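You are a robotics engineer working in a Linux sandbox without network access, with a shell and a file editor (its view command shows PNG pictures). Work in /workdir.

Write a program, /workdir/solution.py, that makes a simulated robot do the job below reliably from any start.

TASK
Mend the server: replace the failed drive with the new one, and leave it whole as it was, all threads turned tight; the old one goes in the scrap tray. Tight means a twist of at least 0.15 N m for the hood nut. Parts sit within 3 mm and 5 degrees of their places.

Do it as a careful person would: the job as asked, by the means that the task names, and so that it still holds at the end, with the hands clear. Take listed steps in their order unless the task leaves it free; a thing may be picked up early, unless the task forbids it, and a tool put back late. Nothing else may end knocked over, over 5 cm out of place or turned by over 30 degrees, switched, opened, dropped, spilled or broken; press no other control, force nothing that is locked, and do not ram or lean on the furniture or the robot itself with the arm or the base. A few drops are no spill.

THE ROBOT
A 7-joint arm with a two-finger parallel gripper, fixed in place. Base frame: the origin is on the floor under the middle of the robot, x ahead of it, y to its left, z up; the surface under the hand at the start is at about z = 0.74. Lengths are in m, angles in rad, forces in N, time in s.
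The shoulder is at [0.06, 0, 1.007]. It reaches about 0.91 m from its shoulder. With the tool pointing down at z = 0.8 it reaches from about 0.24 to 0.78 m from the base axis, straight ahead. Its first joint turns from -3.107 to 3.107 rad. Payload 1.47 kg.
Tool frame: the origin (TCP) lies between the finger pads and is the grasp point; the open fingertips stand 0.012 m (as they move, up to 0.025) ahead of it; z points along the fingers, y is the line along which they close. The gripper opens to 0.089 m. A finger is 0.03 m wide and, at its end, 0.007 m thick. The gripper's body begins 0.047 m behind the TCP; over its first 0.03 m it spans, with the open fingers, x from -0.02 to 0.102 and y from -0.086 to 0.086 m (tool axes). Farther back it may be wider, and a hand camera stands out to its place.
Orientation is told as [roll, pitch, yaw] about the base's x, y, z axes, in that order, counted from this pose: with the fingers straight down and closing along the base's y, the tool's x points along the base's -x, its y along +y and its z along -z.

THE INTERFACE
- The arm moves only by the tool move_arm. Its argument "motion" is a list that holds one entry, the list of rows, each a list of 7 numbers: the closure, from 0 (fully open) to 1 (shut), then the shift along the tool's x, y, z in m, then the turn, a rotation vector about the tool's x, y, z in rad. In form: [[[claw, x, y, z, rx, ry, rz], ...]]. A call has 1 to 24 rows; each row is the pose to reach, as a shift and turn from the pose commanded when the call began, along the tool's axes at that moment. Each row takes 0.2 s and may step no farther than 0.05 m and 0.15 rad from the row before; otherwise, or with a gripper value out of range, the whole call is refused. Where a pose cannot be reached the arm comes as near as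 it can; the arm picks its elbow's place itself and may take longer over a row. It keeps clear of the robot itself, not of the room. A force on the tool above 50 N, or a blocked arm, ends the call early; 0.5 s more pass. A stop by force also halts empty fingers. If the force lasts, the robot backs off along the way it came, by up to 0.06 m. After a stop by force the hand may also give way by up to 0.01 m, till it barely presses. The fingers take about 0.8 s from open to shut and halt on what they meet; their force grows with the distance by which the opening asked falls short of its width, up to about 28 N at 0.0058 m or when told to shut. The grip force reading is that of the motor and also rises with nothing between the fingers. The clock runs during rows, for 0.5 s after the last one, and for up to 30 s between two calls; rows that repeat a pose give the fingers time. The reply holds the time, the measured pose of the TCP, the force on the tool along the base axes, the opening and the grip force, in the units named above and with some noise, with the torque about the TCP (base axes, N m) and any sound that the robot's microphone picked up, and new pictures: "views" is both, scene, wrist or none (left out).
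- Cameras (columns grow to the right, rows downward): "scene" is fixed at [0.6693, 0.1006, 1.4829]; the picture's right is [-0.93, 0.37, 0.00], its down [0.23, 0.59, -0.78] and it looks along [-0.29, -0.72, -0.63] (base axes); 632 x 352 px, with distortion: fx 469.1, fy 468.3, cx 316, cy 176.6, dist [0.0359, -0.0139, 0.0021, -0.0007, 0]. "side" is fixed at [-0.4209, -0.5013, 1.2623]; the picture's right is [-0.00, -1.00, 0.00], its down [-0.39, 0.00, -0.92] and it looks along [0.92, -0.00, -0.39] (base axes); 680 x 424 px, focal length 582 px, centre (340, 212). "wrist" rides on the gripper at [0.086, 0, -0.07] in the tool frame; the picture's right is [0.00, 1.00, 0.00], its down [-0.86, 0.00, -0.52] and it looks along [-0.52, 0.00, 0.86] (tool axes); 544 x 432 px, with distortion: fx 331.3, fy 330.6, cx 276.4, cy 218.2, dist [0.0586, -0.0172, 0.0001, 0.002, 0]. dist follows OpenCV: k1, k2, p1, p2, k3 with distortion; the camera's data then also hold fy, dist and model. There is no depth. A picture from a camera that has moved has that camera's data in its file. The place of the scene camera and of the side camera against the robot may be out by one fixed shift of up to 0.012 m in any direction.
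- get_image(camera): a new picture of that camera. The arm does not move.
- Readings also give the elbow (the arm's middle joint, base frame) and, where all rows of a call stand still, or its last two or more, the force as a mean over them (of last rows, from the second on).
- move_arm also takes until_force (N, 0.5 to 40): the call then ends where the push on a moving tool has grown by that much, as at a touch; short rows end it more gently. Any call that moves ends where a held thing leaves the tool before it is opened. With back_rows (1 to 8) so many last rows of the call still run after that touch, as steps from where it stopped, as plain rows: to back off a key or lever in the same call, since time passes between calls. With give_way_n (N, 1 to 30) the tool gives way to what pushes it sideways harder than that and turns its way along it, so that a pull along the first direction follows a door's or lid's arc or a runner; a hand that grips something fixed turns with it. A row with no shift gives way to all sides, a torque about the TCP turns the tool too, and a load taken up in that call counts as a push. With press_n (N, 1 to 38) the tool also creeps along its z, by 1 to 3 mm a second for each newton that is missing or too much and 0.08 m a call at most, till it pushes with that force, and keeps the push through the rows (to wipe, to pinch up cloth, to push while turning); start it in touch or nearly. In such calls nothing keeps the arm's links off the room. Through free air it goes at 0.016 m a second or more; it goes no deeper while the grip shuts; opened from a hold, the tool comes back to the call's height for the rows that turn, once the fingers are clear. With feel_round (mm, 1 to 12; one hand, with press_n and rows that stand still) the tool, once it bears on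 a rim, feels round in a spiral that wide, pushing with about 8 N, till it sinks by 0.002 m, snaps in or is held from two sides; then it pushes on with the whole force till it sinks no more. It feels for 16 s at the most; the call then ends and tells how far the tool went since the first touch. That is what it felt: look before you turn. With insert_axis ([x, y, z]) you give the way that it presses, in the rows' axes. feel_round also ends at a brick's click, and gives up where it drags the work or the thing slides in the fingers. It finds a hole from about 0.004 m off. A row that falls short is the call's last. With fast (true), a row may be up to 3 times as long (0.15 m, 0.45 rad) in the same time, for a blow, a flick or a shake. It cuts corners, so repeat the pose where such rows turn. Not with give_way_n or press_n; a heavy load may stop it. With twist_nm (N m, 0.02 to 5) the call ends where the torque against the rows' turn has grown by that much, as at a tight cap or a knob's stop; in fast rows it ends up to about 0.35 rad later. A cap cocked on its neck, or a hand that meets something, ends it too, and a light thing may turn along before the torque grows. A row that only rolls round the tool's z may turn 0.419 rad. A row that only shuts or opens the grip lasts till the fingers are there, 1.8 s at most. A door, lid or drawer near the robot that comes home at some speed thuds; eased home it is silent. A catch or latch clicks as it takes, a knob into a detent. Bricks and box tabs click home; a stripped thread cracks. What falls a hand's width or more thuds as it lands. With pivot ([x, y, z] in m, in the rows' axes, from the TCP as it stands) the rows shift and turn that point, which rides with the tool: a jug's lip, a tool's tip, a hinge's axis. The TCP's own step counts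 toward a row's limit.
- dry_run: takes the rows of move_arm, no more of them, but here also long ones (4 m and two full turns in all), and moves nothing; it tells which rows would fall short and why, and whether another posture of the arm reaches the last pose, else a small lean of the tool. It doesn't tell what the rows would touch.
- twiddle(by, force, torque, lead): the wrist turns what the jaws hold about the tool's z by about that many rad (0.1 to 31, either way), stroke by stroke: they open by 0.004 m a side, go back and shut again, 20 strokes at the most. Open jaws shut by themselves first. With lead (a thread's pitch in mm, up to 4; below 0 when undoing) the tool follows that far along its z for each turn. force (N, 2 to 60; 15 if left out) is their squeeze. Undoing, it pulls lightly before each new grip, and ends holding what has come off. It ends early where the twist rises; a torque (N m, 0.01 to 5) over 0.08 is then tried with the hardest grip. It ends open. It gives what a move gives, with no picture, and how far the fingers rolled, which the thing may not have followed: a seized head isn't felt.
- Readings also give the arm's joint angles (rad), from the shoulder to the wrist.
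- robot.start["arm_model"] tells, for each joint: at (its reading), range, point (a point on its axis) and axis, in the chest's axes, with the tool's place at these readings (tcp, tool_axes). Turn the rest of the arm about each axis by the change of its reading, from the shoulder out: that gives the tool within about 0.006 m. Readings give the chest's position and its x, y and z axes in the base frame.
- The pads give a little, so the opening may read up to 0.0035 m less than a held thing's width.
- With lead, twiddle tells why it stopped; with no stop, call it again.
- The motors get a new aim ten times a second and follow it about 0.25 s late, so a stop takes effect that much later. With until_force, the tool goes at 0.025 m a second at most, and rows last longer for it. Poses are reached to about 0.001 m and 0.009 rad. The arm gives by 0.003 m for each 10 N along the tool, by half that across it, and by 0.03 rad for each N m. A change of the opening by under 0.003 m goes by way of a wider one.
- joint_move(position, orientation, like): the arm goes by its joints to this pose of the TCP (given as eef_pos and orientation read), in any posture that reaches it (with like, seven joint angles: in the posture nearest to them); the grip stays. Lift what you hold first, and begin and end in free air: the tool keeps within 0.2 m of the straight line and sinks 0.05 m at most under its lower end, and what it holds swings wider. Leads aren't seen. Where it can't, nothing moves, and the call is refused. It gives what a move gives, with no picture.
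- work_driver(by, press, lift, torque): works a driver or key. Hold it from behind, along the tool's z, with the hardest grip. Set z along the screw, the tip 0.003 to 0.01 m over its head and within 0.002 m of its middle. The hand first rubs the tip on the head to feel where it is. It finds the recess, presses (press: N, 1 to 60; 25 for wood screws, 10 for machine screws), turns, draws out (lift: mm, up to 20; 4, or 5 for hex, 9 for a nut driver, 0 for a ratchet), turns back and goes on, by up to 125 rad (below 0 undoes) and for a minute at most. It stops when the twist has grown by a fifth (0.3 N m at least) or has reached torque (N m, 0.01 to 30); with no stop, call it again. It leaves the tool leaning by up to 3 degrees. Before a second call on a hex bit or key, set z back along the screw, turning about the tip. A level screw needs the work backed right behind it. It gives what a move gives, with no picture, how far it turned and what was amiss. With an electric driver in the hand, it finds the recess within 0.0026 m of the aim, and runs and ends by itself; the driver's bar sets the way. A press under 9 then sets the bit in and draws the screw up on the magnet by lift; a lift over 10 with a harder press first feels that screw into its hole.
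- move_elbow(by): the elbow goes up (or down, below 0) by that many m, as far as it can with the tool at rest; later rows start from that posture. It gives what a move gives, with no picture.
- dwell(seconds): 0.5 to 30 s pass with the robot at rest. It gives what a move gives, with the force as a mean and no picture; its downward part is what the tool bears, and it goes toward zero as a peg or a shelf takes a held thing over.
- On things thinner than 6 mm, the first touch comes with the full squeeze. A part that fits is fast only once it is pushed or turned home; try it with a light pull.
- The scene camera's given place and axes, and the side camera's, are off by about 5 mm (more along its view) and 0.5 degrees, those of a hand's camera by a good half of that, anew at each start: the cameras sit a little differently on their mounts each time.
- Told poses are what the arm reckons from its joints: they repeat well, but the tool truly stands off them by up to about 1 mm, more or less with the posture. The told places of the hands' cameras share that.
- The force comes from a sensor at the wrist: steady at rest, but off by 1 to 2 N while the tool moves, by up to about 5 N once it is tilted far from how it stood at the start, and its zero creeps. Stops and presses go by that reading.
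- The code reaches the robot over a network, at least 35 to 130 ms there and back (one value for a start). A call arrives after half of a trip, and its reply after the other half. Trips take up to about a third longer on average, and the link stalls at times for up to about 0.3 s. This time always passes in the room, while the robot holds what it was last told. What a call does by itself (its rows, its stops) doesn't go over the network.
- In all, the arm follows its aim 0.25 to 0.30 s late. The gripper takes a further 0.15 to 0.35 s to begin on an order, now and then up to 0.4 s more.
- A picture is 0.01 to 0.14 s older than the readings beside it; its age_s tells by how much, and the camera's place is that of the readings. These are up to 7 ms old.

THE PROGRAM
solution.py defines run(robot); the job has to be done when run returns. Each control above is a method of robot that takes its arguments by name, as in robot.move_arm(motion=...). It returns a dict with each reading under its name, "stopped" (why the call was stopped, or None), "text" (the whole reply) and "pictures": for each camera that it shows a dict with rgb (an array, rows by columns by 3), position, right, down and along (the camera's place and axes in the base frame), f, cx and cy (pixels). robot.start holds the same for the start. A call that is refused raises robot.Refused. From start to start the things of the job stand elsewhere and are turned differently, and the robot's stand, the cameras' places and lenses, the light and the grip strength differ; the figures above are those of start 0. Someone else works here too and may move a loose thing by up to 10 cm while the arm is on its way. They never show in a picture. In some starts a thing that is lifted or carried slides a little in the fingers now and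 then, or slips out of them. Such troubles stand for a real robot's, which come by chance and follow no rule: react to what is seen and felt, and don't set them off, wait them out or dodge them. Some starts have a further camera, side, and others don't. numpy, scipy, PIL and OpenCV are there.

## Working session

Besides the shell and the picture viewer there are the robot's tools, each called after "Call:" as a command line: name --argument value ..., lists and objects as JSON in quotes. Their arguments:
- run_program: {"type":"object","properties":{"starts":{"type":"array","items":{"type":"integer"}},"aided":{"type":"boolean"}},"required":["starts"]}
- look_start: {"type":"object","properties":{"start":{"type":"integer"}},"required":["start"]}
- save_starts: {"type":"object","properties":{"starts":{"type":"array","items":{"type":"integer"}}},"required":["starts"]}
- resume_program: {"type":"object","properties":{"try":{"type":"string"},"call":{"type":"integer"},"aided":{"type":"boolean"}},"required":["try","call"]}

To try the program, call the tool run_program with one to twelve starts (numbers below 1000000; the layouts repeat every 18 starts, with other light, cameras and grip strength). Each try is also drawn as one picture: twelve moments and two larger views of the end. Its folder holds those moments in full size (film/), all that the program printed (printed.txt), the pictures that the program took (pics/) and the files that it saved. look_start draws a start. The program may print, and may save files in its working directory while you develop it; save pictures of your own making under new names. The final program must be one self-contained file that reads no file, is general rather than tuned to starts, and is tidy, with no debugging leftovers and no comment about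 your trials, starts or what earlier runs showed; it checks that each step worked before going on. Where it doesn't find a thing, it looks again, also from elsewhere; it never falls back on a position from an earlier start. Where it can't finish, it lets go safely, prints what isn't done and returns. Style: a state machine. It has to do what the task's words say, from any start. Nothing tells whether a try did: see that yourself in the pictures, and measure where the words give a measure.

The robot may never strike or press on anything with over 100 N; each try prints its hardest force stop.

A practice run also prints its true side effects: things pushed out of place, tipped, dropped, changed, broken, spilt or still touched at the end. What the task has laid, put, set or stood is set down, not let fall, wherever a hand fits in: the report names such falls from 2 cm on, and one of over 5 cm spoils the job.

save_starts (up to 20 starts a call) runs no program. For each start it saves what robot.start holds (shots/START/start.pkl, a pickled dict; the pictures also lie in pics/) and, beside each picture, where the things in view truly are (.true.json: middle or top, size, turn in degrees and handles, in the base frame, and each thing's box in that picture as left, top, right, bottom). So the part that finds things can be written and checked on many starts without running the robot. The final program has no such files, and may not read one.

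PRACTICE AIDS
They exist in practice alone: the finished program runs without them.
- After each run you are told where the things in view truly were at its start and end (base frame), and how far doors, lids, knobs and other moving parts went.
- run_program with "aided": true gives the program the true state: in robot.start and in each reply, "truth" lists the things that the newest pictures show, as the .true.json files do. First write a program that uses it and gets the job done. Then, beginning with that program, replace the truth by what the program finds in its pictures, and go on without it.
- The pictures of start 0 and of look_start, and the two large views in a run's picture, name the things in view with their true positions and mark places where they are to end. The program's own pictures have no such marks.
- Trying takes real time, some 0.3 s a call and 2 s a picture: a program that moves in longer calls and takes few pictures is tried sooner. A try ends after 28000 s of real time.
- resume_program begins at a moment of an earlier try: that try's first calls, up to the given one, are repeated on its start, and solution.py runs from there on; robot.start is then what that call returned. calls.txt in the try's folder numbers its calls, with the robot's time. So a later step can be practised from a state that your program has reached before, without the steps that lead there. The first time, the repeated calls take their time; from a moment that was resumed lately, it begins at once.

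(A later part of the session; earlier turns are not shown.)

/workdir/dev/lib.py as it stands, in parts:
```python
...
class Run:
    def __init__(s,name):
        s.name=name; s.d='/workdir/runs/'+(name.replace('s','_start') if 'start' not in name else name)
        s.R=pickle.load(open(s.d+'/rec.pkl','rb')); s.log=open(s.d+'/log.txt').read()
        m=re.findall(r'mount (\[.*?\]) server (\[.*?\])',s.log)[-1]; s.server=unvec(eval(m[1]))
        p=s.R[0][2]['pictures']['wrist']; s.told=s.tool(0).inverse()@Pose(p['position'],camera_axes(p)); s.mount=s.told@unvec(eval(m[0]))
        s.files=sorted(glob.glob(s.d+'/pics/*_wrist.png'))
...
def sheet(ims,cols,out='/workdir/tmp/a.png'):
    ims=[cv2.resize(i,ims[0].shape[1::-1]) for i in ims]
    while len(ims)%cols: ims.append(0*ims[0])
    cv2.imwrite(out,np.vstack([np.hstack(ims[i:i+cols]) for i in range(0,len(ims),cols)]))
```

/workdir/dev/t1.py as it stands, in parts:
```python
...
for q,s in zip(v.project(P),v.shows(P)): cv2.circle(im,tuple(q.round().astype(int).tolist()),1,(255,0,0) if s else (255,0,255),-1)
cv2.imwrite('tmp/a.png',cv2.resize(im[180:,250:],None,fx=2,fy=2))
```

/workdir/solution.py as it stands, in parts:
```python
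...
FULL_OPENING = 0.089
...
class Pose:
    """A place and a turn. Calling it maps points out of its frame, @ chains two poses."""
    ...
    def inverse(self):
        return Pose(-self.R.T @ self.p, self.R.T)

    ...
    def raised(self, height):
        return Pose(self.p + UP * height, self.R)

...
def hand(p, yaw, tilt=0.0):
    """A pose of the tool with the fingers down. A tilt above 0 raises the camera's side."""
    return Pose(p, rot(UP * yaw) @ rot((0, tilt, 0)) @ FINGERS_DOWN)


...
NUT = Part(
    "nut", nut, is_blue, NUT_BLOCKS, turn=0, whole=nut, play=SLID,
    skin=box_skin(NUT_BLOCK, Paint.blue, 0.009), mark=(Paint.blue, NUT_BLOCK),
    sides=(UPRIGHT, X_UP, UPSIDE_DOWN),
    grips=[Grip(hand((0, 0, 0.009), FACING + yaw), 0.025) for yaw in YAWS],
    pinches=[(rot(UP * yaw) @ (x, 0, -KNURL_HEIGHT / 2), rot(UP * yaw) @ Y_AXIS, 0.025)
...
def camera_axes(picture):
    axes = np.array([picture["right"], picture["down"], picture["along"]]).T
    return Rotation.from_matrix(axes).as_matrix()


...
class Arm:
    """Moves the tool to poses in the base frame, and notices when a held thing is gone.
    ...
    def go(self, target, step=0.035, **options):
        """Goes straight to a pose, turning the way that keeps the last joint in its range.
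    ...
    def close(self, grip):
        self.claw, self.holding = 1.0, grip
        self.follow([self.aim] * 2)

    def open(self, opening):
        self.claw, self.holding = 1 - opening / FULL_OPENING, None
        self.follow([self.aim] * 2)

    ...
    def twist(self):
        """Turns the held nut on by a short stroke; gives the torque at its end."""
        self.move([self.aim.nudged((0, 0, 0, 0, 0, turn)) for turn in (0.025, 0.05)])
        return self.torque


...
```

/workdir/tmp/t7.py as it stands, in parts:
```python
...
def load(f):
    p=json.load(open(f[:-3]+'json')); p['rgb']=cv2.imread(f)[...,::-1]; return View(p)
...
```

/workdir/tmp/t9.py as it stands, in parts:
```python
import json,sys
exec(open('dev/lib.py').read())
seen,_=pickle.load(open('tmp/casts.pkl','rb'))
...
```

Call:
run_program --starts '[502,600,601,602,603,604,605,606,607,608,609,610]' --aided false

```text
start 502: the program ran to its end; ended at 704 s after 214 calls; force stops 0; side effects: none; picture: runs/054_start502/film.png
truly, at the start (base frame, m): server hood middle [0.406, -0.335, 0.879], turned -135.0 degrees; drive middle [0.314, -0.484, 0.81], turned -135.0 degrees; hood nut middle [0.363, -0.378, 0.899], turned -135.0 degrees; scrap tray top [0.151, -0.491, 0.752], turned -45.0 degrees; server middle [0.406, -0.335, 0.825], turned -135.0 degrees; brown work board middle [0.392, -0.321, 0.761], turned -135.0 degrees
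truly, at the end (base frame, m): server hood middle [0.406, -0.335, 0.879], turned -135.0 degrees; drive middle [0.407, -0.334, 0.822], turned -135.0 degrees; hood nut middle [0.363, -0.378, 0.899], turned -168.0 degrees; failed drive middle [0.152, -0.491, 0.76], turned 152.0 degrees; scrap tray top [0.151, -0.491, 0.752], turned -45.0 degrees; server middle [0.406, -0.335, 0.825], turned -135.0 degrees; brown work board middle [0.392, -0.321, 0.761], turned -135.0 degrees; scrap tray middle [0.151, -0.491, 0.762], turned -45.0 degrees; leaflet middle [0.617, -0.563, 0.873], turned -145.0 degrees
Job done.

start 600: the program ran to its end; ended at 913 s after 313 calls; force stops 0; side effects: none; picture: runs/054_start600/film.png
truly, at the start (base frame, m): server hood middle [0.477, -0.477, 0.879], turned -135.0 degrees; drive middle [0.385, -0.625, 0.81], turned -135.0 degrees; hood nut middle [0.434, -0.519, 0.899], turned -135.0 degrees; scrap tray top [0.222, -0.632, 0.752], turned -45.0 degrees; server middle [0.476, -0.477, 0.825], turned -135.0 degrees; brown work board middle [0.462, -0.463, 0.761], turned -135.0 degrees
truly, at the end (base frame, m): server hood middle [0.477, -0.477, 0.879], turned -135.0 degrees; drive middle [0.478, -0.475, 0.822], turned -135.0 degrees; hood nut middle [0.434, -0.519, 0.899], turned -171.0 degrees; failed drive middle [0.228, -0.638, 0.76], turned 140.0 degrees; scrap tray top [0.222, -0.632, 0.752], turned -45.0 degrees; server middle [0.476, -0.477, 0.825], turned -135.0 degrees; brown work board middle [0.462, -0.463, 0.761], turned -135.0 degrees; scrap tray middle [0.222, -0.632, 0.762], turned -45.0 degrees; leaflet middle [0.747, -0.698, 0.873], turned -137.0 degrees
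Trying to put the hood aside: the part isn't in the fingers
Trying to pull the failed drive: the part isn't in the fingers
Trying to fetch the new drive: the part isn't in the fingers
Trying to put it in the empty bay: the drive has slid in the fingers and needs a new grip
Trying to fetch the hood: the hood isn't where it should be
Job done.

start 601: the program ran to its end; ended at 702 s after 214 calls; force stops 0; side effects: none; picture: runs/054_start601/film.png
truly, at the start (base frame, m): server hood middle [0.441, -0.371, 0.879], turned -135.0 degrees; drive middle [0.349, -0.519, 0.81], turned -135.0 degrees; hood nut middle [0.399, -0.413, 0.899], turned -135.0 degrees; scrap tray top [0.187, -0.526, 0.752], turned -45.0 degrees; server middle [0.441, -0.371, 0.825], turned -135.0 degrees; brown work board middle [0.427, -0.356, 0.761], turned -135.0 degrees
truly, at the end (base frame, m): server hood middle [0.441, -0.37, 0.879], turned -135.0 degrees; drive middle [0.442, -0.369, 0.822], turned -135.0 degrees; hood nut middle [0.398, -0.412, 0.899], turned -171.0 degrees; failed drive middle [0.187, -0.527, 0.76], turned 139.0 degrees; scrap tray top [0.187, -0.526, 0.752], turned -45.0 degrees; server middle [0.441, -0.37, 0.825], turned -135.0 degrees; brown work board middle [0.427, -0.356, 0.761], turned -135.0 degrees; scrap tray middle [0.187, -0.526, 0.762], turned -45.0 degrees; leaflet middle [0.744, -0.539, 0.873], turned -139.0 degrees
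Job done.

start 602: the program ran to its end; ended at 841 s after 293 calls; force stops 0; side effects: none; picture: runs/054_start602/film.png
truly, at the start (base frame, m): server hood middle [0.441, -0.441, 0.879], turned -135.0 degrees; drive middle [0.349, -0.59, 0.81], turned -135.0 degrees; hood nut middle [0.399, -0.484, 0.899], turned -135.0 degrees; scrap tray top [0.318, -0.679, 0.752], turned 136.0 degrees; server middle [0.441, -0.441, 0.825], turned -135.0 degrees
truly, at the end (base frame, m): server hood middle [0.442, -0.441, 0.879], turned -135.0 degrees; drive middle [0.443, -0.44, 0.822], turned -135.0 degrees; hood nut middle [0.399, -0.484, 0.899], turned 120.0 degrees; failed drive middle [0.319, -0.68, 0.76], turned 67.0 degrees; scrap tray top [0.318, -0.679, 0.752], turned 136.0 degrees; server middle [0.441, -0.441, 0.825], turned -135.0 degrees; brown work board middle [0.427, -0.427, 0.761], turned -135.0 degrees; scrap tray middle [0.318, -0.679, 0.762], turned 136.0 degrees; leaflet middle [0.709, -0.633, 0.873], turned -126.0 degrees
Trying to fetch the nut: the nut isn't where it should be
Trying to fetch the nut: the nut lies awkwardly
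Trying to fetch the nut: the part isn't in the fingers
Job done.

start 603: the program ran to its end; ended at 873 s after 298 calls; force stops 0; side effects: none; picture: runs/054_start603/film.png
truly, at the start (base frame, m): server hood middle [0.477, -0.477, 0.879], turned -135.0 degrees; drive middle [0.385, -0.625, 0.81], turned -135.0 degrees; hood nut middle [0.434, -0.519, 0.899], turned -135.0 degrees; scrap tray top [0.222, -0.632, 0.752], turned -45.0 degrees; server middle [0.477, -0.477, 0.825], turned -135.0 degrees; brown work board middle [0.462, -0.462, 0.761], turned -135.0 degrees
truly, at the end (base frame, m): server hood middle [0.477, -0.477, 0.879], turned -135.0 degrees; drive middle [0.478, -0.475, 0.822], turned -135.0 degrees; hood nut middle [0.434, -0.519, 0.899], turned -34.0 degrees; failed drive middle [0.223, -0.633, 0.76], turned 152.0 degrees; scrap tray top [0.222, -0.632, 0.752], turned -45.0 degrees; server middle [0.476, -0.477, 0.825], turned -135.0 degrees; brown work board middle [0.462, -0.462, 0.761], turned -135.0 degrees; scrap tray middle [0.222, -0.632, 0.762], turned -45.0 degrees; leaflet middle [0.759, -0.659, 0.873], turned -137.0 degrees
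Trying to pull the failed drive: the part isn't in the fingers
Trying to fetch the nut: the part isn't in the fingers
Trying to fetch the nut: the nut lies awkwardly
Job done.

start 604: the program ran to its end; ended at 682 s after 212 calls; force stops 0; side effects: none; picture: runs/054_start604/film.png
truly, at the start (base frame, m): server hood middle [0.477, -0.406, 0.879], turned -135.0 degrees; drive middle [0.385, -0.554, 0.81], turned -135.0 degrees; hood nut middle [0.434, -0.448, 0.899], turned -135.0 degrees; scrap tray top [0.222, -0.561, 0.752], turned -45.0 degrees; scrap tray middle [0.222, -0.561, 0.762], turned -45.0 degrees
truly, at the end (base frame, m): server hood middle [0.477, -0.406, 0.879], turned -135.0 degrees; drive middle [0.478, -0.405, 0.822], turned -135.0 degrees; hood nut middle [0.434, -0.448, 0.899], turned -169.0 degrees; failed drive middle [0.223, -0.562, 0.76], turned 147.0 degrees; scrap tray top [0.222, -0.561, 0.752], turned -45.0 degrees; server middle [0.476, -0.406, 0.825], turned -135.0 degrees; brown work board middle [0.462, -0.392, 0.761], turned -135.0 degrees; scrap tray middle [0.222, -0.561, 0.762], turned -45.0 degrees; leaflet middle [0.652, -0.716, 0.873], turned -136.0 degrees
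Job done.

start 605: the program ran to its end; ended at 696 s after 211 calls; force stops 0; side effects: none; picture: runs/054_start605/film.png
truly, at the start (base frame, m): server hood middle [0.512, -0.441, 0.879], turned -135.0 degrees; drive middle [0.42, -0.59, 0.81], turned -135.0 degrees; hood nut middle [0.47, -0.484, 0.899], turned -135.0 degrees; scrap tray top [0.257, -0.597, 0.752], turned -45.0 degrees; scrap tray middle [0.257, -0.597, 0.762], turned -45.0 degrees; server middle [0.512, -0.441, 0.825], turned -135.0 degrees; brown work board middle [0.498, -0.427, 0.761], turned -135.0 degrees
truly, at the end (base frame, m): server hood middle [0.512, -0.441, 0.879], turned -135.0 degrees; drive middle [0.513, -0.44, 0.822], turned -135.0 degrees; hood nut middle [0.469, -0.483, 0.899], turned -171.0 degrees; failed drive middle [0.257, -0.598, 0.76], turned 136.0 degrees; scrap tray top [0.257, -0.597, 0.752], turned -45.0 degrees; server middle [0.512, -0.441, 0.825], turned -135.0 degrees; brown work board middle [0.498, -0.427, 0.761], turned -135.0 degrees; scrap tray middle [0.257, -0.597, 0.762], turned -45.0 degrees; leaflet middle [0.704, -0.715, 0.873], turned -135.0 degrees
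Job done.

start 606: the program ran to its end; ended at 726 s after 231 calls; force stops 0; side effects: none; picture: runs/054_start606/film.png
truly, at the start (base frame, m): server hood middle [0.406, -0.477, 0.879], turned -135.0 degrees; drive middle [0.314, -0.625, 0.81], turned -135.0 degrees; hood nut middle [0.363, -0.519, 0.899], turned -135.0 degrees; scrap tray top [0.151, -0.632, 0.752], turned -45.0 degrees; server middle [0.406, -0.477, 0.825], turned -135.0 degrees; brown work board middle [0.392, -0.462, 0.761], turned -135.0 degrees
truly, at the end (base frame, m): server hood middle [0.406, -0.477, 0.879], turned -135.0 degrees; drive middle [0.407, -0.475, 0.822], turned -135.0 degrees; hood nut middle [0.363, -0.519, 0.899], turned -169.0 degrees; failed drive middle [0.152, -0.633, 0.76], turned 145.0 degrees; scrap tray top [0.151, -0.632, 0.752], turned -45.0 degrees; server middle [0.406, -0.477, 0.825], turned -135.0 degrees; brown work board middle [0.392, -0.462, 0.761], turned -135.0 degrees; scrap tray middle [0.151, -0.632, 0.762], turned -45.0 degrees; leaflet middle [0.654, -0.631, 0.873], turned -132.0 degrees
Trying to fetch the hood: the hood isn't where it should be
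Job done.

start 607: the program ran to its end; ended at 692 s after 211 calls; force stops 0; side effects: none; picture: runs/054_start607/film.png
truly, at the start (base frame, m): server hood middle [0.477, -0.406, 0.879], turned -135.0 degrees; drive middle [0.385, -0.554, 0.81], turned -135.0 degrees; hood nut middle [0.434, -0.448, 0.899], turned -135.0 degrees; scrap tray top [0.222, -0.561, 0.752], turned -45.0 degrees; server middle [0.477, -0.406, 0.825], turned -135.0 degrees; brown work board middle [0.462, -0.392, 0.761], turned -135.0 degrees
truly, at the end (base frame, m): server hood middle [0.477, -0.406, 0.879], turned -135.0 degrees; drive middle [0.478, -0.404, 0.822], turned -135.0 degrees; hood nut middle [0.434, -0.448, 0.899], turned -168.0 degrees; failed drive middle [0.223, -0.563, 0.76], turned 140.0 degrees; scrap tray top [0.222, -0.561, 0.752], turned -45.0 degrees; server middle [0.476, -0.406, 0.825], turned -135.0 degrees; brown work board middle [0.462, -0.392, 0.761], turned -135.0 degrees; scrap tray middle [0.222, -0.561, 0.762], turned -45.0 degrees; leaflet middle [0.754, -0.571, 0.873], turned -131.0 degrees
Job done.

start 608: the program ran to its end; ended at 739 s after 243 calls; force stops 0; side effects: none; picture: runs/054_start608/film.png
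truly, at the start (base frame, m): server hood middle [0.406, -0.406, 0.879], turned -135.0 degrees; drive middle [0.314, -0.554, 0.81], turned -135.0 degrees; hood nut middle [0.363, -0.448, 0.899], turned -135.0 degrees; scrap tray top [0.151, -0.561, 0.752], turned -45.0 degrees; server middle [0.406, -0.406, 0.825], turned -135.0 degrees
truly, at the end (base frame, m): server hood middle [0.406, -0.406, 0.879], turned -135.0 degrees; drive middle [0.407, -0.405, 0.822], turned -135.0 degrees; hood nut middle [0.363, -0.448, 0.899], turned -123.0 degrees; failed drive middle [0.151, -0.562, 0.76], turned 146.0 degrees; scrap tray top [0.151, -0.561, 0.752], turned -45.0 degrees; server middle [0.406, -0.406, 0.825], turned -135.0 degrees; brown work board middle [0.392, -0.392, 0.761], turned -135.0 degrees; leaflet middle [0.595, -0.641, 0.873], turned -141.0 degrees; scrap tray middle [0.151, -0.561, 0.762], turned -45.0 degrees
Trying to fetch the nut: the part isn't in the fingers
Job done.

start 609: the program ran to its end; ended at 691 s after 215 calls; force stops 0; side effects: none; picture: runs/054_start609/film.png
truly, at the start (base frame, m): server hood middle [0.477, -0.406, 0.879], turned -135.0 degrees; drive middle [0.385, -0.554, 0.81], turned -135.0 degrees; hood nut middle [0.434, -0.448, 0.899], turned -135.0 degrees; scrap tray top [0.222, -0.561, 0.752], turned -45.0 degrees; server middle [0.477, -0.406, 0.825], turned -135.0 degrees; brown work board middle [0.462, -0.392, 0.761], turned -135.0 degrees
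truly, at the end (base frame, m): server hood middle [0.477, -0.406, 0.879], turned -135.0 degrees; drive middle [0.478, -0.405, 0.822], turned -135.0 degrees; hood nut middle [0.434, -0.448, 0.899], turned -171.0 degrees; failed drive middle [0.223, -0.564, 0.76], turned 140.0 degrees; scrap tray top [0.222, -0.562, 0.752], turned -45.0 degrees; server middle [0.476, -0.406, 0.825], turned -135.0 degrees; brown work board middle [0.462, -0.392, 0.761], turned -135.0 degrees; scrap tray middle [0.222, -0.562, 0.762], turned -45.0 degrees; leaflet middle [0.648, -0.688, 0.873], turned -138.0 degrees
Job done.

start 610: the program ran to its end; ended at 882 s after 290 calls; force stops 0; side effects: none; picture: runs/054_start610/film.png
truly, at the start (base frame, m): server hood middle [0.406, -0.335, 0.879], turned -135.0 degrees; drive middle [0.314, -0.484, 0.81], turned -135.0 degrees; hood nut middle [0.363, -0.378, 0.899], turned -135.0 degrees; scrap tray top [0.151, -0.491, 0.752], turned -45.0 degrees; server middle [0.406, -0.335, 0.825], turned -135.0 degrees; brown work board middle [0.392, -0.321, 0.761], turned -135.0 degrees; scrap tray middle [0.151, -0.491, 0.762], turned -45.0 degrees
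truly, at the end (base frame, m): server hood middle [0.407, -0.335, 0.879], turned -135.0 degrees; drive middle [0.407, -0.334, 0.822], turned -135.0 degrees; hood nut middle [0.363, -0.377, 0.899], turned 9.0 degrees; failed drive middle [0.154, -0.494, 0.76], turned 141.0 degrees; scrap tray top [0.151, -0.491, 0.752], turned -45.0 degrees; server middle [0.406, -0.335, 0.825], turned -135.0 degrees; brown work board middle [0.392, -0.321, 0.761], turned -135.0 degrees; scrap tray middle [0.151, -0.491, 0.762], turned -45.0 degrees; leaflet middle [0.617, -0.563, 0.873], turned -145.0 degrees
Trying to set it on the stud: the part isn't in the fingers
Trying to fetch the nut: the nut lies awkwardly
Trying to lift a part that lies awkwardly: the arm doesn't reach
Trying to fetch the nut: the nut lies awkwardly
Trying to lift a part that lies awkwardly: the arm doesn't reach
Trying to fetch the nut: the nut lies awkwardly
Trying to lift a part that lies awkwardly: the arm doesn't reach
Trying to fetch the nut: the nut lies awkwardly
Job done.
```

```bash
cd /workdir; python - <<'E'
import glob,cv2,numpy as np
ims=[]
for s in [502]+list(range(600,611)):
    f=cv2.imread(f'runs/054_start{s}/film.png'); h,w=f.shape[:2]
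    im=cv2.resize(f[600:,700:1215],(400,310)); cv2.putText(im,str(s),(5,25),0,0.8,(255,255,255),2); ims.append(im)
cv2.imwrite('tmp/a.png',np.vstack([np.hstack(ims[i:i+4]) for i in range(0,12,4)]))
fs=sorted(glob.glob('runs/054_start610/pics/*_wrist.png'))[-24:]
ims=[]
for f in fs:
    im=cv2.resize(cv2.imread(f),(272,216)); cv2.putText(im,f[-13:-10],(5,20),0,0.6,(0,255,255),2); ims.append(im)
cv2.imwrite('tmp/m.png',np.vstack([np.hstack(ims[i:i+6]) for i in range(0,24,6)]))
E
sed -n '185,265p' runs/054_start610/calls.txt | awk '{printf "%s:%s:%s ",$1,$2,substr($4,1,6)}'
```

```text
185:510.3:move_a 186:512.2:move_a 187:514.0:move_a 188:515.5:move_a 189:515.6:get_im 190:517.2:move_a 191:517.3:get_im 192:518.8:move_a 193:518.9:get_im 194:520.4:move_a 195:520.5:get_im 196:527.5:move_a 197:527.6:get_im 198:531.9:move_a 199:537.3:move_a 200:542.2:move_a 201:546.4:joint_ 202:548.3:move_a 203:548.4:get_im 204:551.6:move_a 205:557.1:move_a 206:561.9:move_a 207:566.2:joint_ 208:568.0:move_a 209:568.2:get_im 210:571.3:move_a 211:576.8:move_a 212:581.6:move_a 213:585.9:joint_ 214:587.7:move_a 215:587.9:get_im 216:591.1:move_a 217:595.0:move_a 218:600.3:move_a 219:601.3:move_a 220:604.4:move_a 221:605.5:move_a 222:606.5:move_a 223:608.2:move_a 224:609.9:move_a 225:614.4:move_a 226:616.1:move_e 227:622.6:move_a 228:624.8:move_a 229:625.0:get_im 230:626.1:move_a 231:633.2:move_a 232:635.2:move_a 233:637.0:move_a 234:638.1:move_a 235:638.3:get_im 236:639.8:move_a 237:642.1:move_a 238:644.1:move_a 239:646.0:move_a 240:648.1:move_a 241:652.1:move_a 242:652.2:get_im 243:654.0:move_a 244:654.2:get_im 245:655.6:move_a 246:655.8:get_im 247:657.2:move_a 248:657.4:get_im 249:664.2:move_a 250:667.9:move_a 251:673.2:move_a 252:673.3:get_im 253:674.8:move_a 254:677.8:move_a 255:679.1:move_a 256:680.1:move_a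 257:680.2:get_im 258:682.1:move_a 259:683.8:move_a 260:687.6:move_a 261:690.7:move_a 262:690.8:get_im 263:691.0:get_im 264:694.1:move_a 265:695.2:move_a 
```

View /workdir/tmp/a.png

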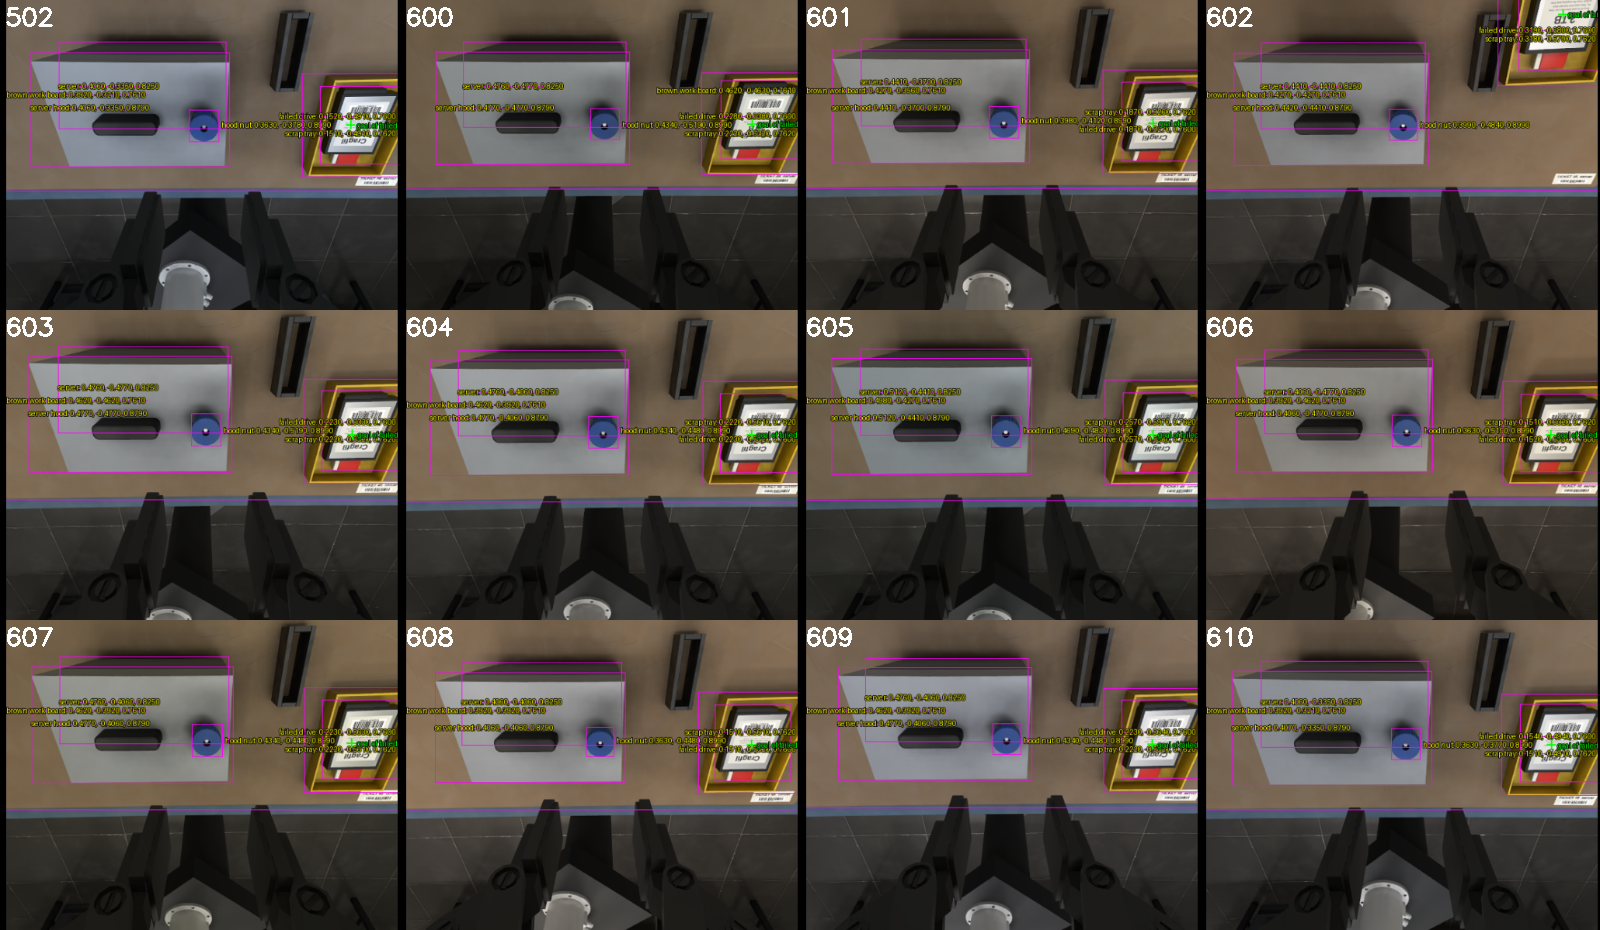

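View /workdir/tmp/m.png

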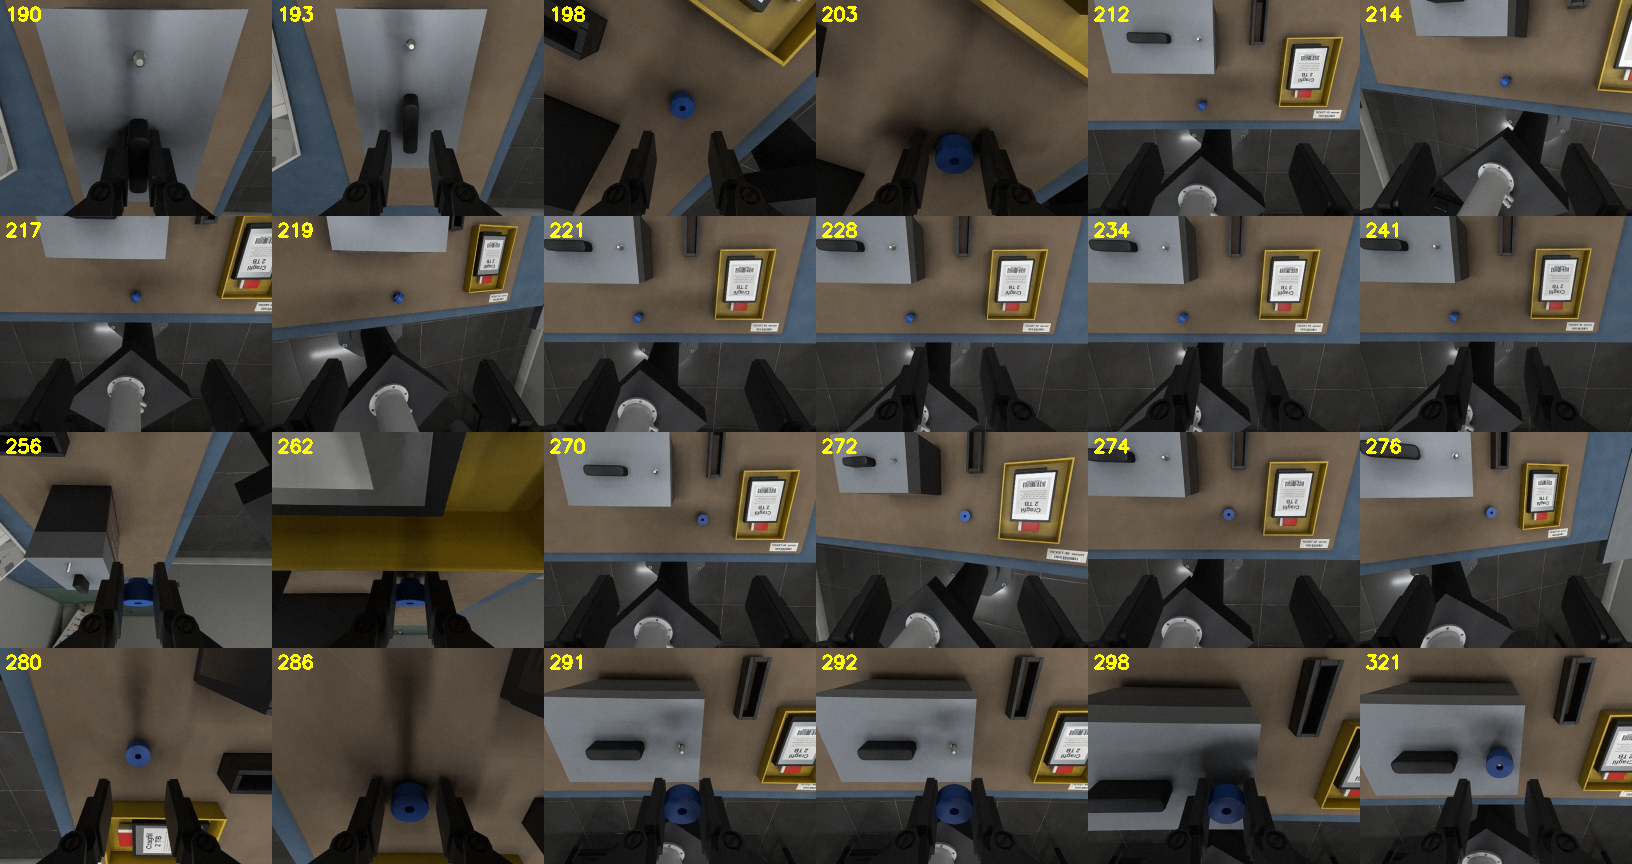

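```bash
cd /workdir; cat > tmp/exp_probe.py <<'E'

def run(robot):
    arm=Arm(robot); arm.claw=1-arm.opening/FULL_OPENING
    def nut():
        r=robot.get_image(camera='wrist')
        return [t for t in r['truth'] if t['name']=='hood nut'][0]
    t=nut(); c=np.array(t['centre'])
    tool=hand(c+(0,0,0.02),arm.pose.yaw)
    arm.go(tool.raised(0.03)); arm.go(tool,0.005); zero=arm.torque; arm.close(NUT.grips[0])
    print('nut at',t['yaw'],[(round(arm.twist()-zero,2),nut()['yaw']) for k in range(6)])
    arm.open(0.04); arm.go(arm.aim.raised(0.08))
E
cat tmp/final_v10.py tmp/exp_probe.py > solution.py; for s in 602 610 604; do tail -1 runs/054_start$s/calls.txt; done
```

```text
293 841.4 s move_arm
290 881.5 s move_arm
212 682.4 s move_arm
```

Call:
resume_program --try "054_start610" --call 290 --aided true

```text
start 610: the program ran to its end; ended at 897 s after 18 calls; force stops 0; side effects: none; picture: runs/055_start610/film.png
truly, at the start (base frame, m): server hood middle [0.406, -0.335, 0.879], turned -135.0 degrees; drive middle [0.314, -0.484, 0.81], turned -135.0 degrees; hood nut middle [0.363, -0.378, 0.899], turned -135.0 degrees; scrap tray top [0.151, -0.491, 0.752], turned -45.0 degrees; server middle [0.406, -0.335, 0.825], turned -135.0 degrees; brown work board middle [0.392, -0.321, 0.761], turned -135.0 degrees; scrap tray middle [0.151, -0.491, 0.762], turned -45.0 degrees
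truly, at the end (base frame, m): server hood middle [0.407, -0.335, 0.879], turned -135.0 degrees; drive middle [0.407, -0.334, 0.822], turned -135.0 degrees; hood nut middle [0.363, -0.377, 0.899], turned 8.0 degrees; failed drive middle [0.154, -0.494, 0.76], turned 141.0 degrees; scrap tray top [0.151, -0.491, 0.752], turned -45.0 degrees; server middle [0.406, -0.335, 0.825], turned -135.0 degrees; brown work board middle [0.392, -0.321, 0.761], turned -135.0 degrees; scrap tray middle [0.151, -0.491, 0.762], turned -45.0 degrees; leaflet middle [0.617, -0.563, 0.873], turned -145.0 degrees
nut at 9.0 [(0.22, 9.0), (0.19, 8.0), (0.18, 8.0), (0.19, 8.0), (0.14, 8.0), (0.03, 8.0)]
```

Call:
resume_program --try "054_start602" --call 293 --aided true

```text
start 602: the program ran to its end; ended at 856 s after 18 calls; force stops 0; side effects: none; picture: runs/056_start602/film.png
truly, at the start (base frame, m): server hood middle [0.441, -0.441, 0.879], turned -135.0 degrees; drive middle [0.349, -0.59, 0.81], turned -135.0 degrees; hood nut middle [0.399, -0.484, 0.899], turned -135.0 degrees; scrap tray top [0.318, -0.679, 0.752], turned 136.0 degrees; server middle [0.441, -0.441, 0.825], turned -135.0 degrees
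truly, at the end (base frame, m): server hood middle [0.442, -0.441, 0.879], turned -135.0 degrees; drive middle [0.443, -0.44, 0.822], turned -135.0 degrees; hood nut middle [0.399, -0.484, 0.899], turned 113.0 degrees; failed drive middle [0.319, -0.68, 0.76], turned 67.0 degrees; scrap tray top [0.318, -0.679, 0.752], turned 136.0 degrees; server middle [0.441, -0.441, 0.825], turned -135.0 degrees; brown work board middle [0.427, -0.427, 0.761], turned -135.0 degrees; scrap tray middle [0.318, -0.679, 0.762], turned 136.0 degrees; leaflet middle [0.709, -0.633, 0.873], turned -126.0 degrees
nut at 120.0 [(0.4, 119.0), (0.33, 117.0), (0.41, 115.0), (0.45, 113.0), (0.34, 113.0), (0.32, 113.0)]
```

```bash
cd /workdir; cp tmp/final_v10.py solution.py; md5sum solution.py
```

```text
5c1b314382fb9188ab26d3cab62a4b11  solution.py
```

Call:
run_program --starts '[7001,7102,7203,7304,7405,7506,7607,7708,7809,7910,8011,8112]' --aided false

```text
start 7001: the program ran to its end; ended at 682 s after 219 calls; force stops 0; side effects: none; picture: runs/057_start7001/film.png
truly, at the start (base frame, m): server hood middle [0.335, -0.406, 0.879], turned -135.0 degrees; drive middle [0.243, -0.554, 0.81], turned -135.0 degrees; hood nut middle [0.293, -0.448, 0.899], turned -135.0 degrees; scrap tray top [0.08, -0.561, 0.752], turned -45.0 degrees; server middle [0.335, -0.406, 0.825], turned -135.0 degrees; brown work board middle [0.321, -0.392, 0.761], turned -135.0 degrees; scrap tray middle [0.08, -0.561, 0.762], turned -45.0 degrees
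truly, at the end (base frame, m): server hood middle [0.335, -0.406, 0.879], turned -135.0 degrees; drive middle [0.337, -0.405, 0.822], turned -135.0 degrees; hood nut middle [0.293, -0.448, 0.899], turned -172.0 degrees; failed drive middle [0.082, -0.562, 0.76], turned 151.0 degrees; scrap tray top [0.081, -0.561, 0.752], turned -45.0 degrees; server middle [0.335, -0.406, 0.825], turned -135.0 degrees; brown work board middle [0.321, -0.392, 0.761], turned -135.0 degrees; scrap tray middle [0.081, -0.561, 0.762], turned -45.0 degrees; leaflet middle [0.602, -0.602, 0.873], turned -140.0 degrees
Job done.

start 7102: the program ran to its end; ended at 714 s after 211 calls; force stops 0; side effects: none; picture: runs/057_start7102/film.png
truly, at the start (base frame, m): server hood middle [0.477, -0.406, 0.879], turned -135.0 degrees; drive middle [0.385, -0.554, 0.81], turned -135.0 degrees; hood nut middle [0.434, -0.448, 0.899], turned -135.0 degrees; scrap tray top [0.222, -0.561, 0.752], turned -45.0 degrees; server middle [0.477, -0.406, 0.825], turned -135.0 degrees; brown work board middle [0.462, -0.392, 0.761], turned -135.0 degrees
truly, at the end (base frame, m): server hood middle [0.477, -0.406, 0.879], turned -135.0 degrees; drive middle [0.478, -0.404, 0.822], turned -135.0 degrees; hood nut middle [0.434, -0.448, 0.899], turned -167.0 degrees; failed drive middle [0.222, -0.562, 0.76], turned 143.0 degrees; scrap tray top [0.222, -0.561, 0.752], turned -45.0 degrees; server middle [0.477, -0.406, 0.825], turned -135.0 degrees; brown work board middle [0.462, -0.392, 0.761], turned -135.0 degrees; scrap tray middle [0.222, -0.561, 0.762], turned -45.0 degrees; leaflet middle [0.652, -0.715, 0.873], turned -136.0 degrees
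Job done.

start 7203: the program ran to its end; ended at 689 s after 212 calls; force stops 0; side effects: none; picture: runs/057_start7203/film.png
truly, at the start (base frame, m): server hood middle [0.441, -0.512, 0.879], turned -135.0 degrees; drive middle [0.349, -0.66, 0.81], turned -135.0 degrees; hood nut middle [0.399, -0.554, 0.899], turned -135.0 degrees; scrap tray top [0.187, -0.668, 0.752], turned -45.0 degrees
truly, at the end (base frame, m): server hood middle [0.441, -0.511, 0.879], turned -135.0 degrees; drive middle [0.443, -0.51, 0.822], turned -135.0 degrees; hood nut middle [0.399, -0.554, 0.899], turned -171.0 degrees; failed drive middle [0.188, -0.669, 0.76], turned 148.0 degrees; scrap tray top [0.187, -0.667, 0.752], turned -45.0 degrees; server middle [0.441, -0.512, 0.825], turned -135.0 degrees; brown work board middle [0.427, -0.498, 0.761], turned -135.0 degrees; scrap tray middle [0.187, -0.667, 0.762], turned -45.0 degrees; leaflet middle [0.714, -0.682, 0.873], turned -136.0 degrees
Job done.

start 7304: the program ran to its end; ended at 693 s after 217 calls; force stops 0; side effects: none; picture: runs/057_start7304/film.png
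truly, at the start (base frame, m): server hood middle [0.406, -0.406, 0.879], turned -135.0 degrees; drive middle [0.314, -0.554, 0.81], turned -135.0 degrees; hood nut middle [0.363, -0.448, 0.899], turned -135.0 degrees; scrap tray top [0.151, -0.561, 0.752], turned -45.0 degrees; server middle [0.406, -0.406, 0.825], turned -135.0 degrees
truly, at the end (base frame, m): server hood middle [0.406, -0.406, 0.879], turned -135.0 degrees; drive middle [0.407, -0.404, 0.822], turned -135.0 degrees; hood nut middle [0.363, -0.448, 0.899], turned -179.0 degrees; failed drive middle [0.152, -0.563, 0.76], turned 144.0 degrees; scrap tray top [0.151, -0.561, 0.752], turned -45.0 degrees; server middle [0.406, -0.406, 0.825], turned -135.0 degrees; brown work board middle [0.392, -0.392, 0.761], turned -135.0 degrees; leaflet middle [0.595, -0.641, 0.873], turned -141.0 degrees; scrap tray middle [0.151, -0.561, 0.762], turned -45.0 degrees
Job done.

start 7405: the program ran to its end; ended at 732 s after 233 calls; force stops 0; side effects: none; picture: runs/057_start7405/film.png
truly, at the start (base frame, m): server hood middle [0.441, -0.371, 0.879], turned -135.0 degrees; drive middle [0.349, -0.519, 0.81], turned -135.0 degrees; hood nut middle [0.399, -0.413, 0.899], turned -135.0 degrees; scrap tray top [0.187, -0.526, 0.752], turned -45.0 degrees; server middle [0.441, -0.371, 0.825], turned -135.0 degrees; brown work board middle [0.427, -0.356, 0.761], turned -135.0 degrees; scrap tray middle [0.187, -0.526, 0.762], turned -45.0 degrees
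truly, at the end (base frame, m): server hood middle [0.442, -0.37, 0.879], turned -135.0 degrees; drive middle [0.443, -0.369, 0.822], turned -135.0 degrees; hood nut middle [0.399, -0.413, 0.899], turned -170.0 degrees; failed drive middle [0.188, -0.528, 0.76], turned 143.0 degrees; scrap tray top [0.187, -0.526, 0.752], turned -45.0 degrees; server middle [0.441, -0.37, 0.825], turned -135.0 degrees; brown work board middle [0.427, -0.356, 0.761], turned -135.0 degrees; scrap tray middle [0.187, -0.526, 0.762], turned -45.0 degrees; leaflet middle [0.744, -0.539, 0.873], turned -139.0 degrees
Trying to fetch the hood: the hood isn't where it should be
Job done.

start 7506: the program ran to its end; ended at 694 s after 216 calls; force stops 0; side effects: none; picture: runs/057_start7506/film.png
truly, at the start (base frame, m): server hood middle [0.406, -0.477, 0.879], turned -135.0 degrees; drive middle [0.314, -0.625, 0.81], turned -135.0 degrees; hood nut middle [0.363, -0.519, 0.899], turned -135.0 degrees; scrap tray top [0.257, -0.699, 0.752], turned 144.0 degrees; server middle [0.406, -0.477, 0.825], turned -135.0 degrees; brown work board middle [0.392, -0.463, 0.761], turned -135.0 degrees
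truly, at the end (base frame, m): server hood middle [0.406, -0.477, 0.879], turned -135.0 degrees; drive middle [0.407, -0.475, 0.822], turned -135.0 degrees; hood nut middle [0.363, -0.519, 0.899], turned -155.0 degrees; failed drive middle [0.259, -0.7, 0.76], turned 160.0 degrees; scrap tray top [0.257, -0.699, 0.752], turned 144.0 degrees; server middle [0.406, -0.477, 0.825], turned -135.0 degrees; brown work board middle [0.392, -0.463, 0.761], turned -135.0 degrees; scrap tray middle [0.257, -0.699, 0.762], turned 144.0 degrees; leaflet middle [0.692, -0.631, 0.873], turned -142.0 degrees
Job done.

start 7607: the program ran to its end; ended at 700 s after 210 calls; force stops 0; side effects: none; picture: runs/057_start7607/film.png
truly, at the start (base frame, m): server hood middle [0.512, -0.441, 0.879], turned -135.0 degrees; drive middle [0.42, -0.59, 0.81], turned -135.0 degrees; hood nut middle [0.469, -0.484, 0.899], turned -135.0 degrees; scrap tray top [0.257, -0.597, 0.752], turned -45.0 degrees; server middle [0.512, -0.441, 0.825], turned -135.0 degrees; brown work board middle [0.498, -0.427, 0.761], turned -135.0 degrees
truly, at the end (base frame, m): server hood middle [0.512, -0.441, 0.879], turned -135.0 degrees; drive middle [0.513, -0.44, 0.822], turned -135.0 degrees; hood nut middle [0.469, -0.484, 0.899], turned -170.0 degrees; failed drive middle [0.257, -0.597, 0.76], turned 142.0 degrees; scrap tray top [0.257, -0.597, 0.752], turned -45.0 degrees; server middle [0.512, -0.441, 0.825], turned -135.0 degrees; brown work board middle [0.498, -0.427, 0.761], turned -135.0 degrees; scrap tray middle [0.257, -0.597, 0.762], turned -45.0 degrees; leaflet middle [0.704, -0.715, 0.873], turned -135.0 degrees
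Job done.

start 7708: the program ran to its end; ended at 714 s after 219 calls; force stops 0; side effects: none; picture: runs/057_start7708/film.png
truly, at the start (base frame, m): server hood middle [0.406, -0.406, 0.879], turned -135.0 degrees; drive middle [0.314, -0.554, 0.81], turned -135.0 degrees; hood nut middle [0.363, -0.448, 0.899], turned -135.0 degrees; scrap tray top [0.151, -0.561, 0.752], turned -45.0 degrees; server middle [0.406, -0.406, 0.825], turned -135.0 degrees; brown work board middle [0.392, -0.392, 0.761], turned -135.0 degrees
truly, at the end (base frame, m): server hood middle [0.406, -0.406, 0.879], turned -135.0 degrees; drive middle [0.407, -0.405, 0.822], turned -135.0 degrees; hood nut middle [0.363, -0.448, 0.899], turned -172.0 degrees; failed drive middle [0.152, -0.562, 0.76], turned 156.0 degrees; scrap tray top [0.151, -0.561, 0.752], turned -45.0 degrees; server middle [0.406, -0.406, 0.825], turned -135.0 degrees; brown work board middle [0.392, -0.392, 0.761], turned -135.0 degrees; leaflet middle [0.543, -0.684, 0.873], turned -129.0 degrees; scrap tray middle [0.151, -0.561, 0.762], turned -45.0 degrees
Job done.

start 7809: the program ran to its end; ended at 698 s after 218 calls; force stops 0; side effects: none; picture: runs/057_start7809/film.png
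truly, at the start (base frame, m): server hood middle [0.477, -0.406, 0.879], turned -135.0 degrees; drive middle [0.385, -0.554, 0.81], turned -135.0 degrees; hood nut middle [0.434, -0.448, 0.899], turned -135.0 degrees; scrap tray top [0.222, -0.561, 0.752], turned -45.0 degrees; server middle [0.477, -0.406, 0.825], turned -135.0 degrees; brown work board middle [0.462, -0.392, 0.761], turned -135.0 degrees
truly, at the end (base frame, m): server hood middle [0.477, -0.406, 0.879], turned -135.0 degrees; drive middle [0.478, -0.405, 0.822], turned -135.0 degrees; hood nut middle [0.434, -0.448, 0.899], turned 180.0 degrees; failed drive middle [0.223, -0.563, 0.76], turned 143.0 degrees; scrap tray top [0.222, -0.561, 0.752], turned -45.0 degrees; server middle [0.476, -0.406, 0.825], turned -135.0 degrees; brown work board middle [0.462, -0.392, 0.761], turned -135.0 degrees; scrap tray middle [0.222, -0.561, 0.762], turned -45.0 degrees; leaflet middle [0.648, -0.688, 0.873], turned -138.0 degrees
Job done.

start 7910: the program ran to its end; ended at 1247 s after 460 calls; force stops 0; side effects: none; picture: runs/057_start7910/film.png
truly, at the start (base frame, m): server hood middle [0.441, -0.441, 0.879], turned -135.0 degrees; drive middle [0.349, -0.59, 0.81], turned -135.0 degrees; hood nut middle [0.399, -0.484, 0.899], turned -135.0 degrees; scrap tray top [0.318, -0.679, 0.752], turned 136.0 degrees; server middle [0.441, -0.441, 0.825], turned -135.0 degrees; brown work board middle [0.427, -0.427, 0.761], turned -135.0 degrees
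truly, at the end (base frame, m): server hood middle [0.441, -0.442, 0.879], turned -135.0 degrees; drive middle [0.443, -0.44, 0.822], turned -135.0 degrees; hood nut middle [0.399, -0.484, 0.899], turned -64.0 degrees; failed drive middle [0.32, -0.68, 0.76], turned 68.0 degrees; scrap tray top [0.318, -0.679, 0.752], turned 136.0 degrees; server middle [0.441, -0.441, 0.825], turned -135.0 degrees; brown work board middle [0.427, -0.427, 0.761], turned -135.0 degrees; scrap tray middle [0.318, -0.679, 0.762], turned 136.0 degrees; leaflet middle [0.709, -0.633, 0.873], turned -126.0 degrees
Trying to put it in the empty bay: the part isn't in the fingers
Trying to fetch the new drive: the new drive lies awkwardly
Trying to fetch the new drive: the new drive lies awkwardly
Trying to lift a part that lies awkwardly: the part isn't in the fingers
Trying to fetch the new drive: the new drive lies awkwardly
Trying to fetch the nut: the part isn't in the fingers
Trying to fetch the nut: the nut lies awkwardly
Trying to fetch the nut: the nut lies awkwardly
Trying to set that part down better: the nut doesn't come down where it should
Job done.

start 8011: the program ran to its end; ended at 744 s after 232 calls; force stops 0; side effects: none; picture: runs/057_start8011/film.png
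truly, at the start (base frame, m): server hood middle [0.441, -0.512, 0.879], turned -135.0 degrees; drive middle [0.349, -0.661, 0.81], turned -135.0 degrees; hood nut middle [0.399, -0.554, 0.899], turned -135.0 degrees; scrap tray top [0.187, -0.668, 0.752], turned -45.0 degrees; server middle [0.441, -0.512, 0.825], turned -135.0 degrees; brown work board middle [0.427, -0.498, 0.761], turned -135.0 degrees
truly, at the end (base frame, m): server hood middle [0.442, -0.512, 0.879], turned -135.0 degrees; drive middle [0.443, -0.511, 0.822], turned -135.0 degrees; hood nut middle [0.399, -0.554, 0.899], turned -169.0 degrees; failed drive middle [0.187, -0.669, 0.76], turned 140.0 degrees; scrap tray top [0.187, -0.668, 0.752], turned -45.0 degrees; server middle [0.441, -0.512, 0.825], turned -135.0 degrees; brown work board middle [0.427, -0.498, 0.761], turned -135.0 degrees; scrap tray middle [0.187, -0.668, 0.762], turned -45.0 degrees; leaflet middle [0.635, -0.783, 0.873], turned -141.0 degrees
Trying to fetch the hood: the hood isn't where it should be
Job done.

start 8112: the program ran to its end; ended at 778 s after 267 calls; force stops 0; side effects: none; picture: runs/057_start8112/film.png
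truly, at the start (base frame, m): server hood middle [0.406, -0.477, 0.879], turned -135.0 degrees; drive middle [0.314, -0.625, 0.81], turned -135.0 degrees; hood nut middle [0.363, -0.519, 0.899], turned -135.0 degrees; scrap tray top [0.151, -0.632, 0.752], turned -45.0 degrees; server middle [0.406, -0.477, 0.825], turned -135.0 degrees; brown work board middle [0.392, -0.463, 0.761], turned -135.0 degrees; scrap tray middle [0.151, -0.632, 0.762], turned -45.0 degrees
truly, at the end (base frame, m): server hood middle [0.406, -0.477, 0.879], turned -135.0 degrees; drive middle [0.407, -0.475, 0.822], turned -135.0 degrees; hood nut middle [0.363, -0.519, 0.899], turned -160.0 degrees; failed drive middle [0.152, -0.633, 0.76], turned 146.0 degrees; scrap tray top [0.151, -0.632, 0.752], turned -45.0 degrees; server middle [0.406, -0.477, 0.825], turned -135.0 degrees; brown work board middle [0.392, -0.463, 0.761], turned -135.0 degrees; scrap tray middle [0.151, -0.632, 0.762], turned -45.0 degrees; leaflet middle [0.654, -0.631, 0.873], turned -132.0 degrees
Trying to lift the hood off: the part isn't in the fingers
Trying to press the drives home: a drive has come loose
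Job done.
```

```bash
cd /workdir; cat > tmp/t11.py <<'E'
import json
exec(open('dev/lib.py').read())
rows=[]
for d in sorted(glob.glob('runs/057_start*')):
    fs=sorted(glob.glob(d+'/pics/*_wrist.png'))
    def cam(f): p=json.load(open(f[:-3]+'json')); return Pose(p['position'],camera_axes(p))
    c=cam(fs[2])((0,-0.051,0.3)); c[2]=0.89
    f=[f for f in fs[6:] if np.linalg.norm(cam(f).inverse()(c)-(0,-0.0374,0.22))<0.025][-1]
    a=cv2.resize(cv2.imread(f)[60:260,125:425],(260,173))
    b=cv2.resize(cv2.imread(d+'/film.png')[600:900,700:1215],(260,152))
    cv2.putText(a,d.split('start')[1],(4,20),0,0.6,(0,255,255),2); rows.append(np.vstack([a,b]))
sheet(rows,6)
E
python tmp/t11.py; md5sum solution.py runs/057_start8112/solution.py runs/054_start600/solution.py; grep -n -i "truth\|pickle\|debug\|start [0-9]\|trial[^(]" solution.py; grep -c "isn't in the fingers" runs/05[47]_start*/printed.txt | grep -vc ":0"; grep -l "isn't in the fingers" runs/05[47]_start*/printed.txt | tr '\n' ' '; echo; grep -l "come loose" runs/05[47]_start*/printed.txt; grep -l "isn't where it should" runs/05[47]_start*/printed.txt | wc -l
```

```text
5c1b314382fb9188ab26d3cab62a4b11  solution.py
5c1b314382fb9188ab26d3cab62a4b11  runs/057_start8112/solution.py
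5c1b314382fb9188ab26d3cab62a4b11  runs/054_start600/solution.py
714:        return lambda trial: ((self.project(trial(points)) - found) * across).sum(1)
7
runs/054_start600/printed.txt runs/054_start602/printed.txt runs/054_start603/printed.txt runs/054_start608/printed.txt runs/054_start610/printed.txt runs/057_start7910/printed.txt runs/057_start8112/printed.txt 
runs/057_start8112/printed.txt
5
```

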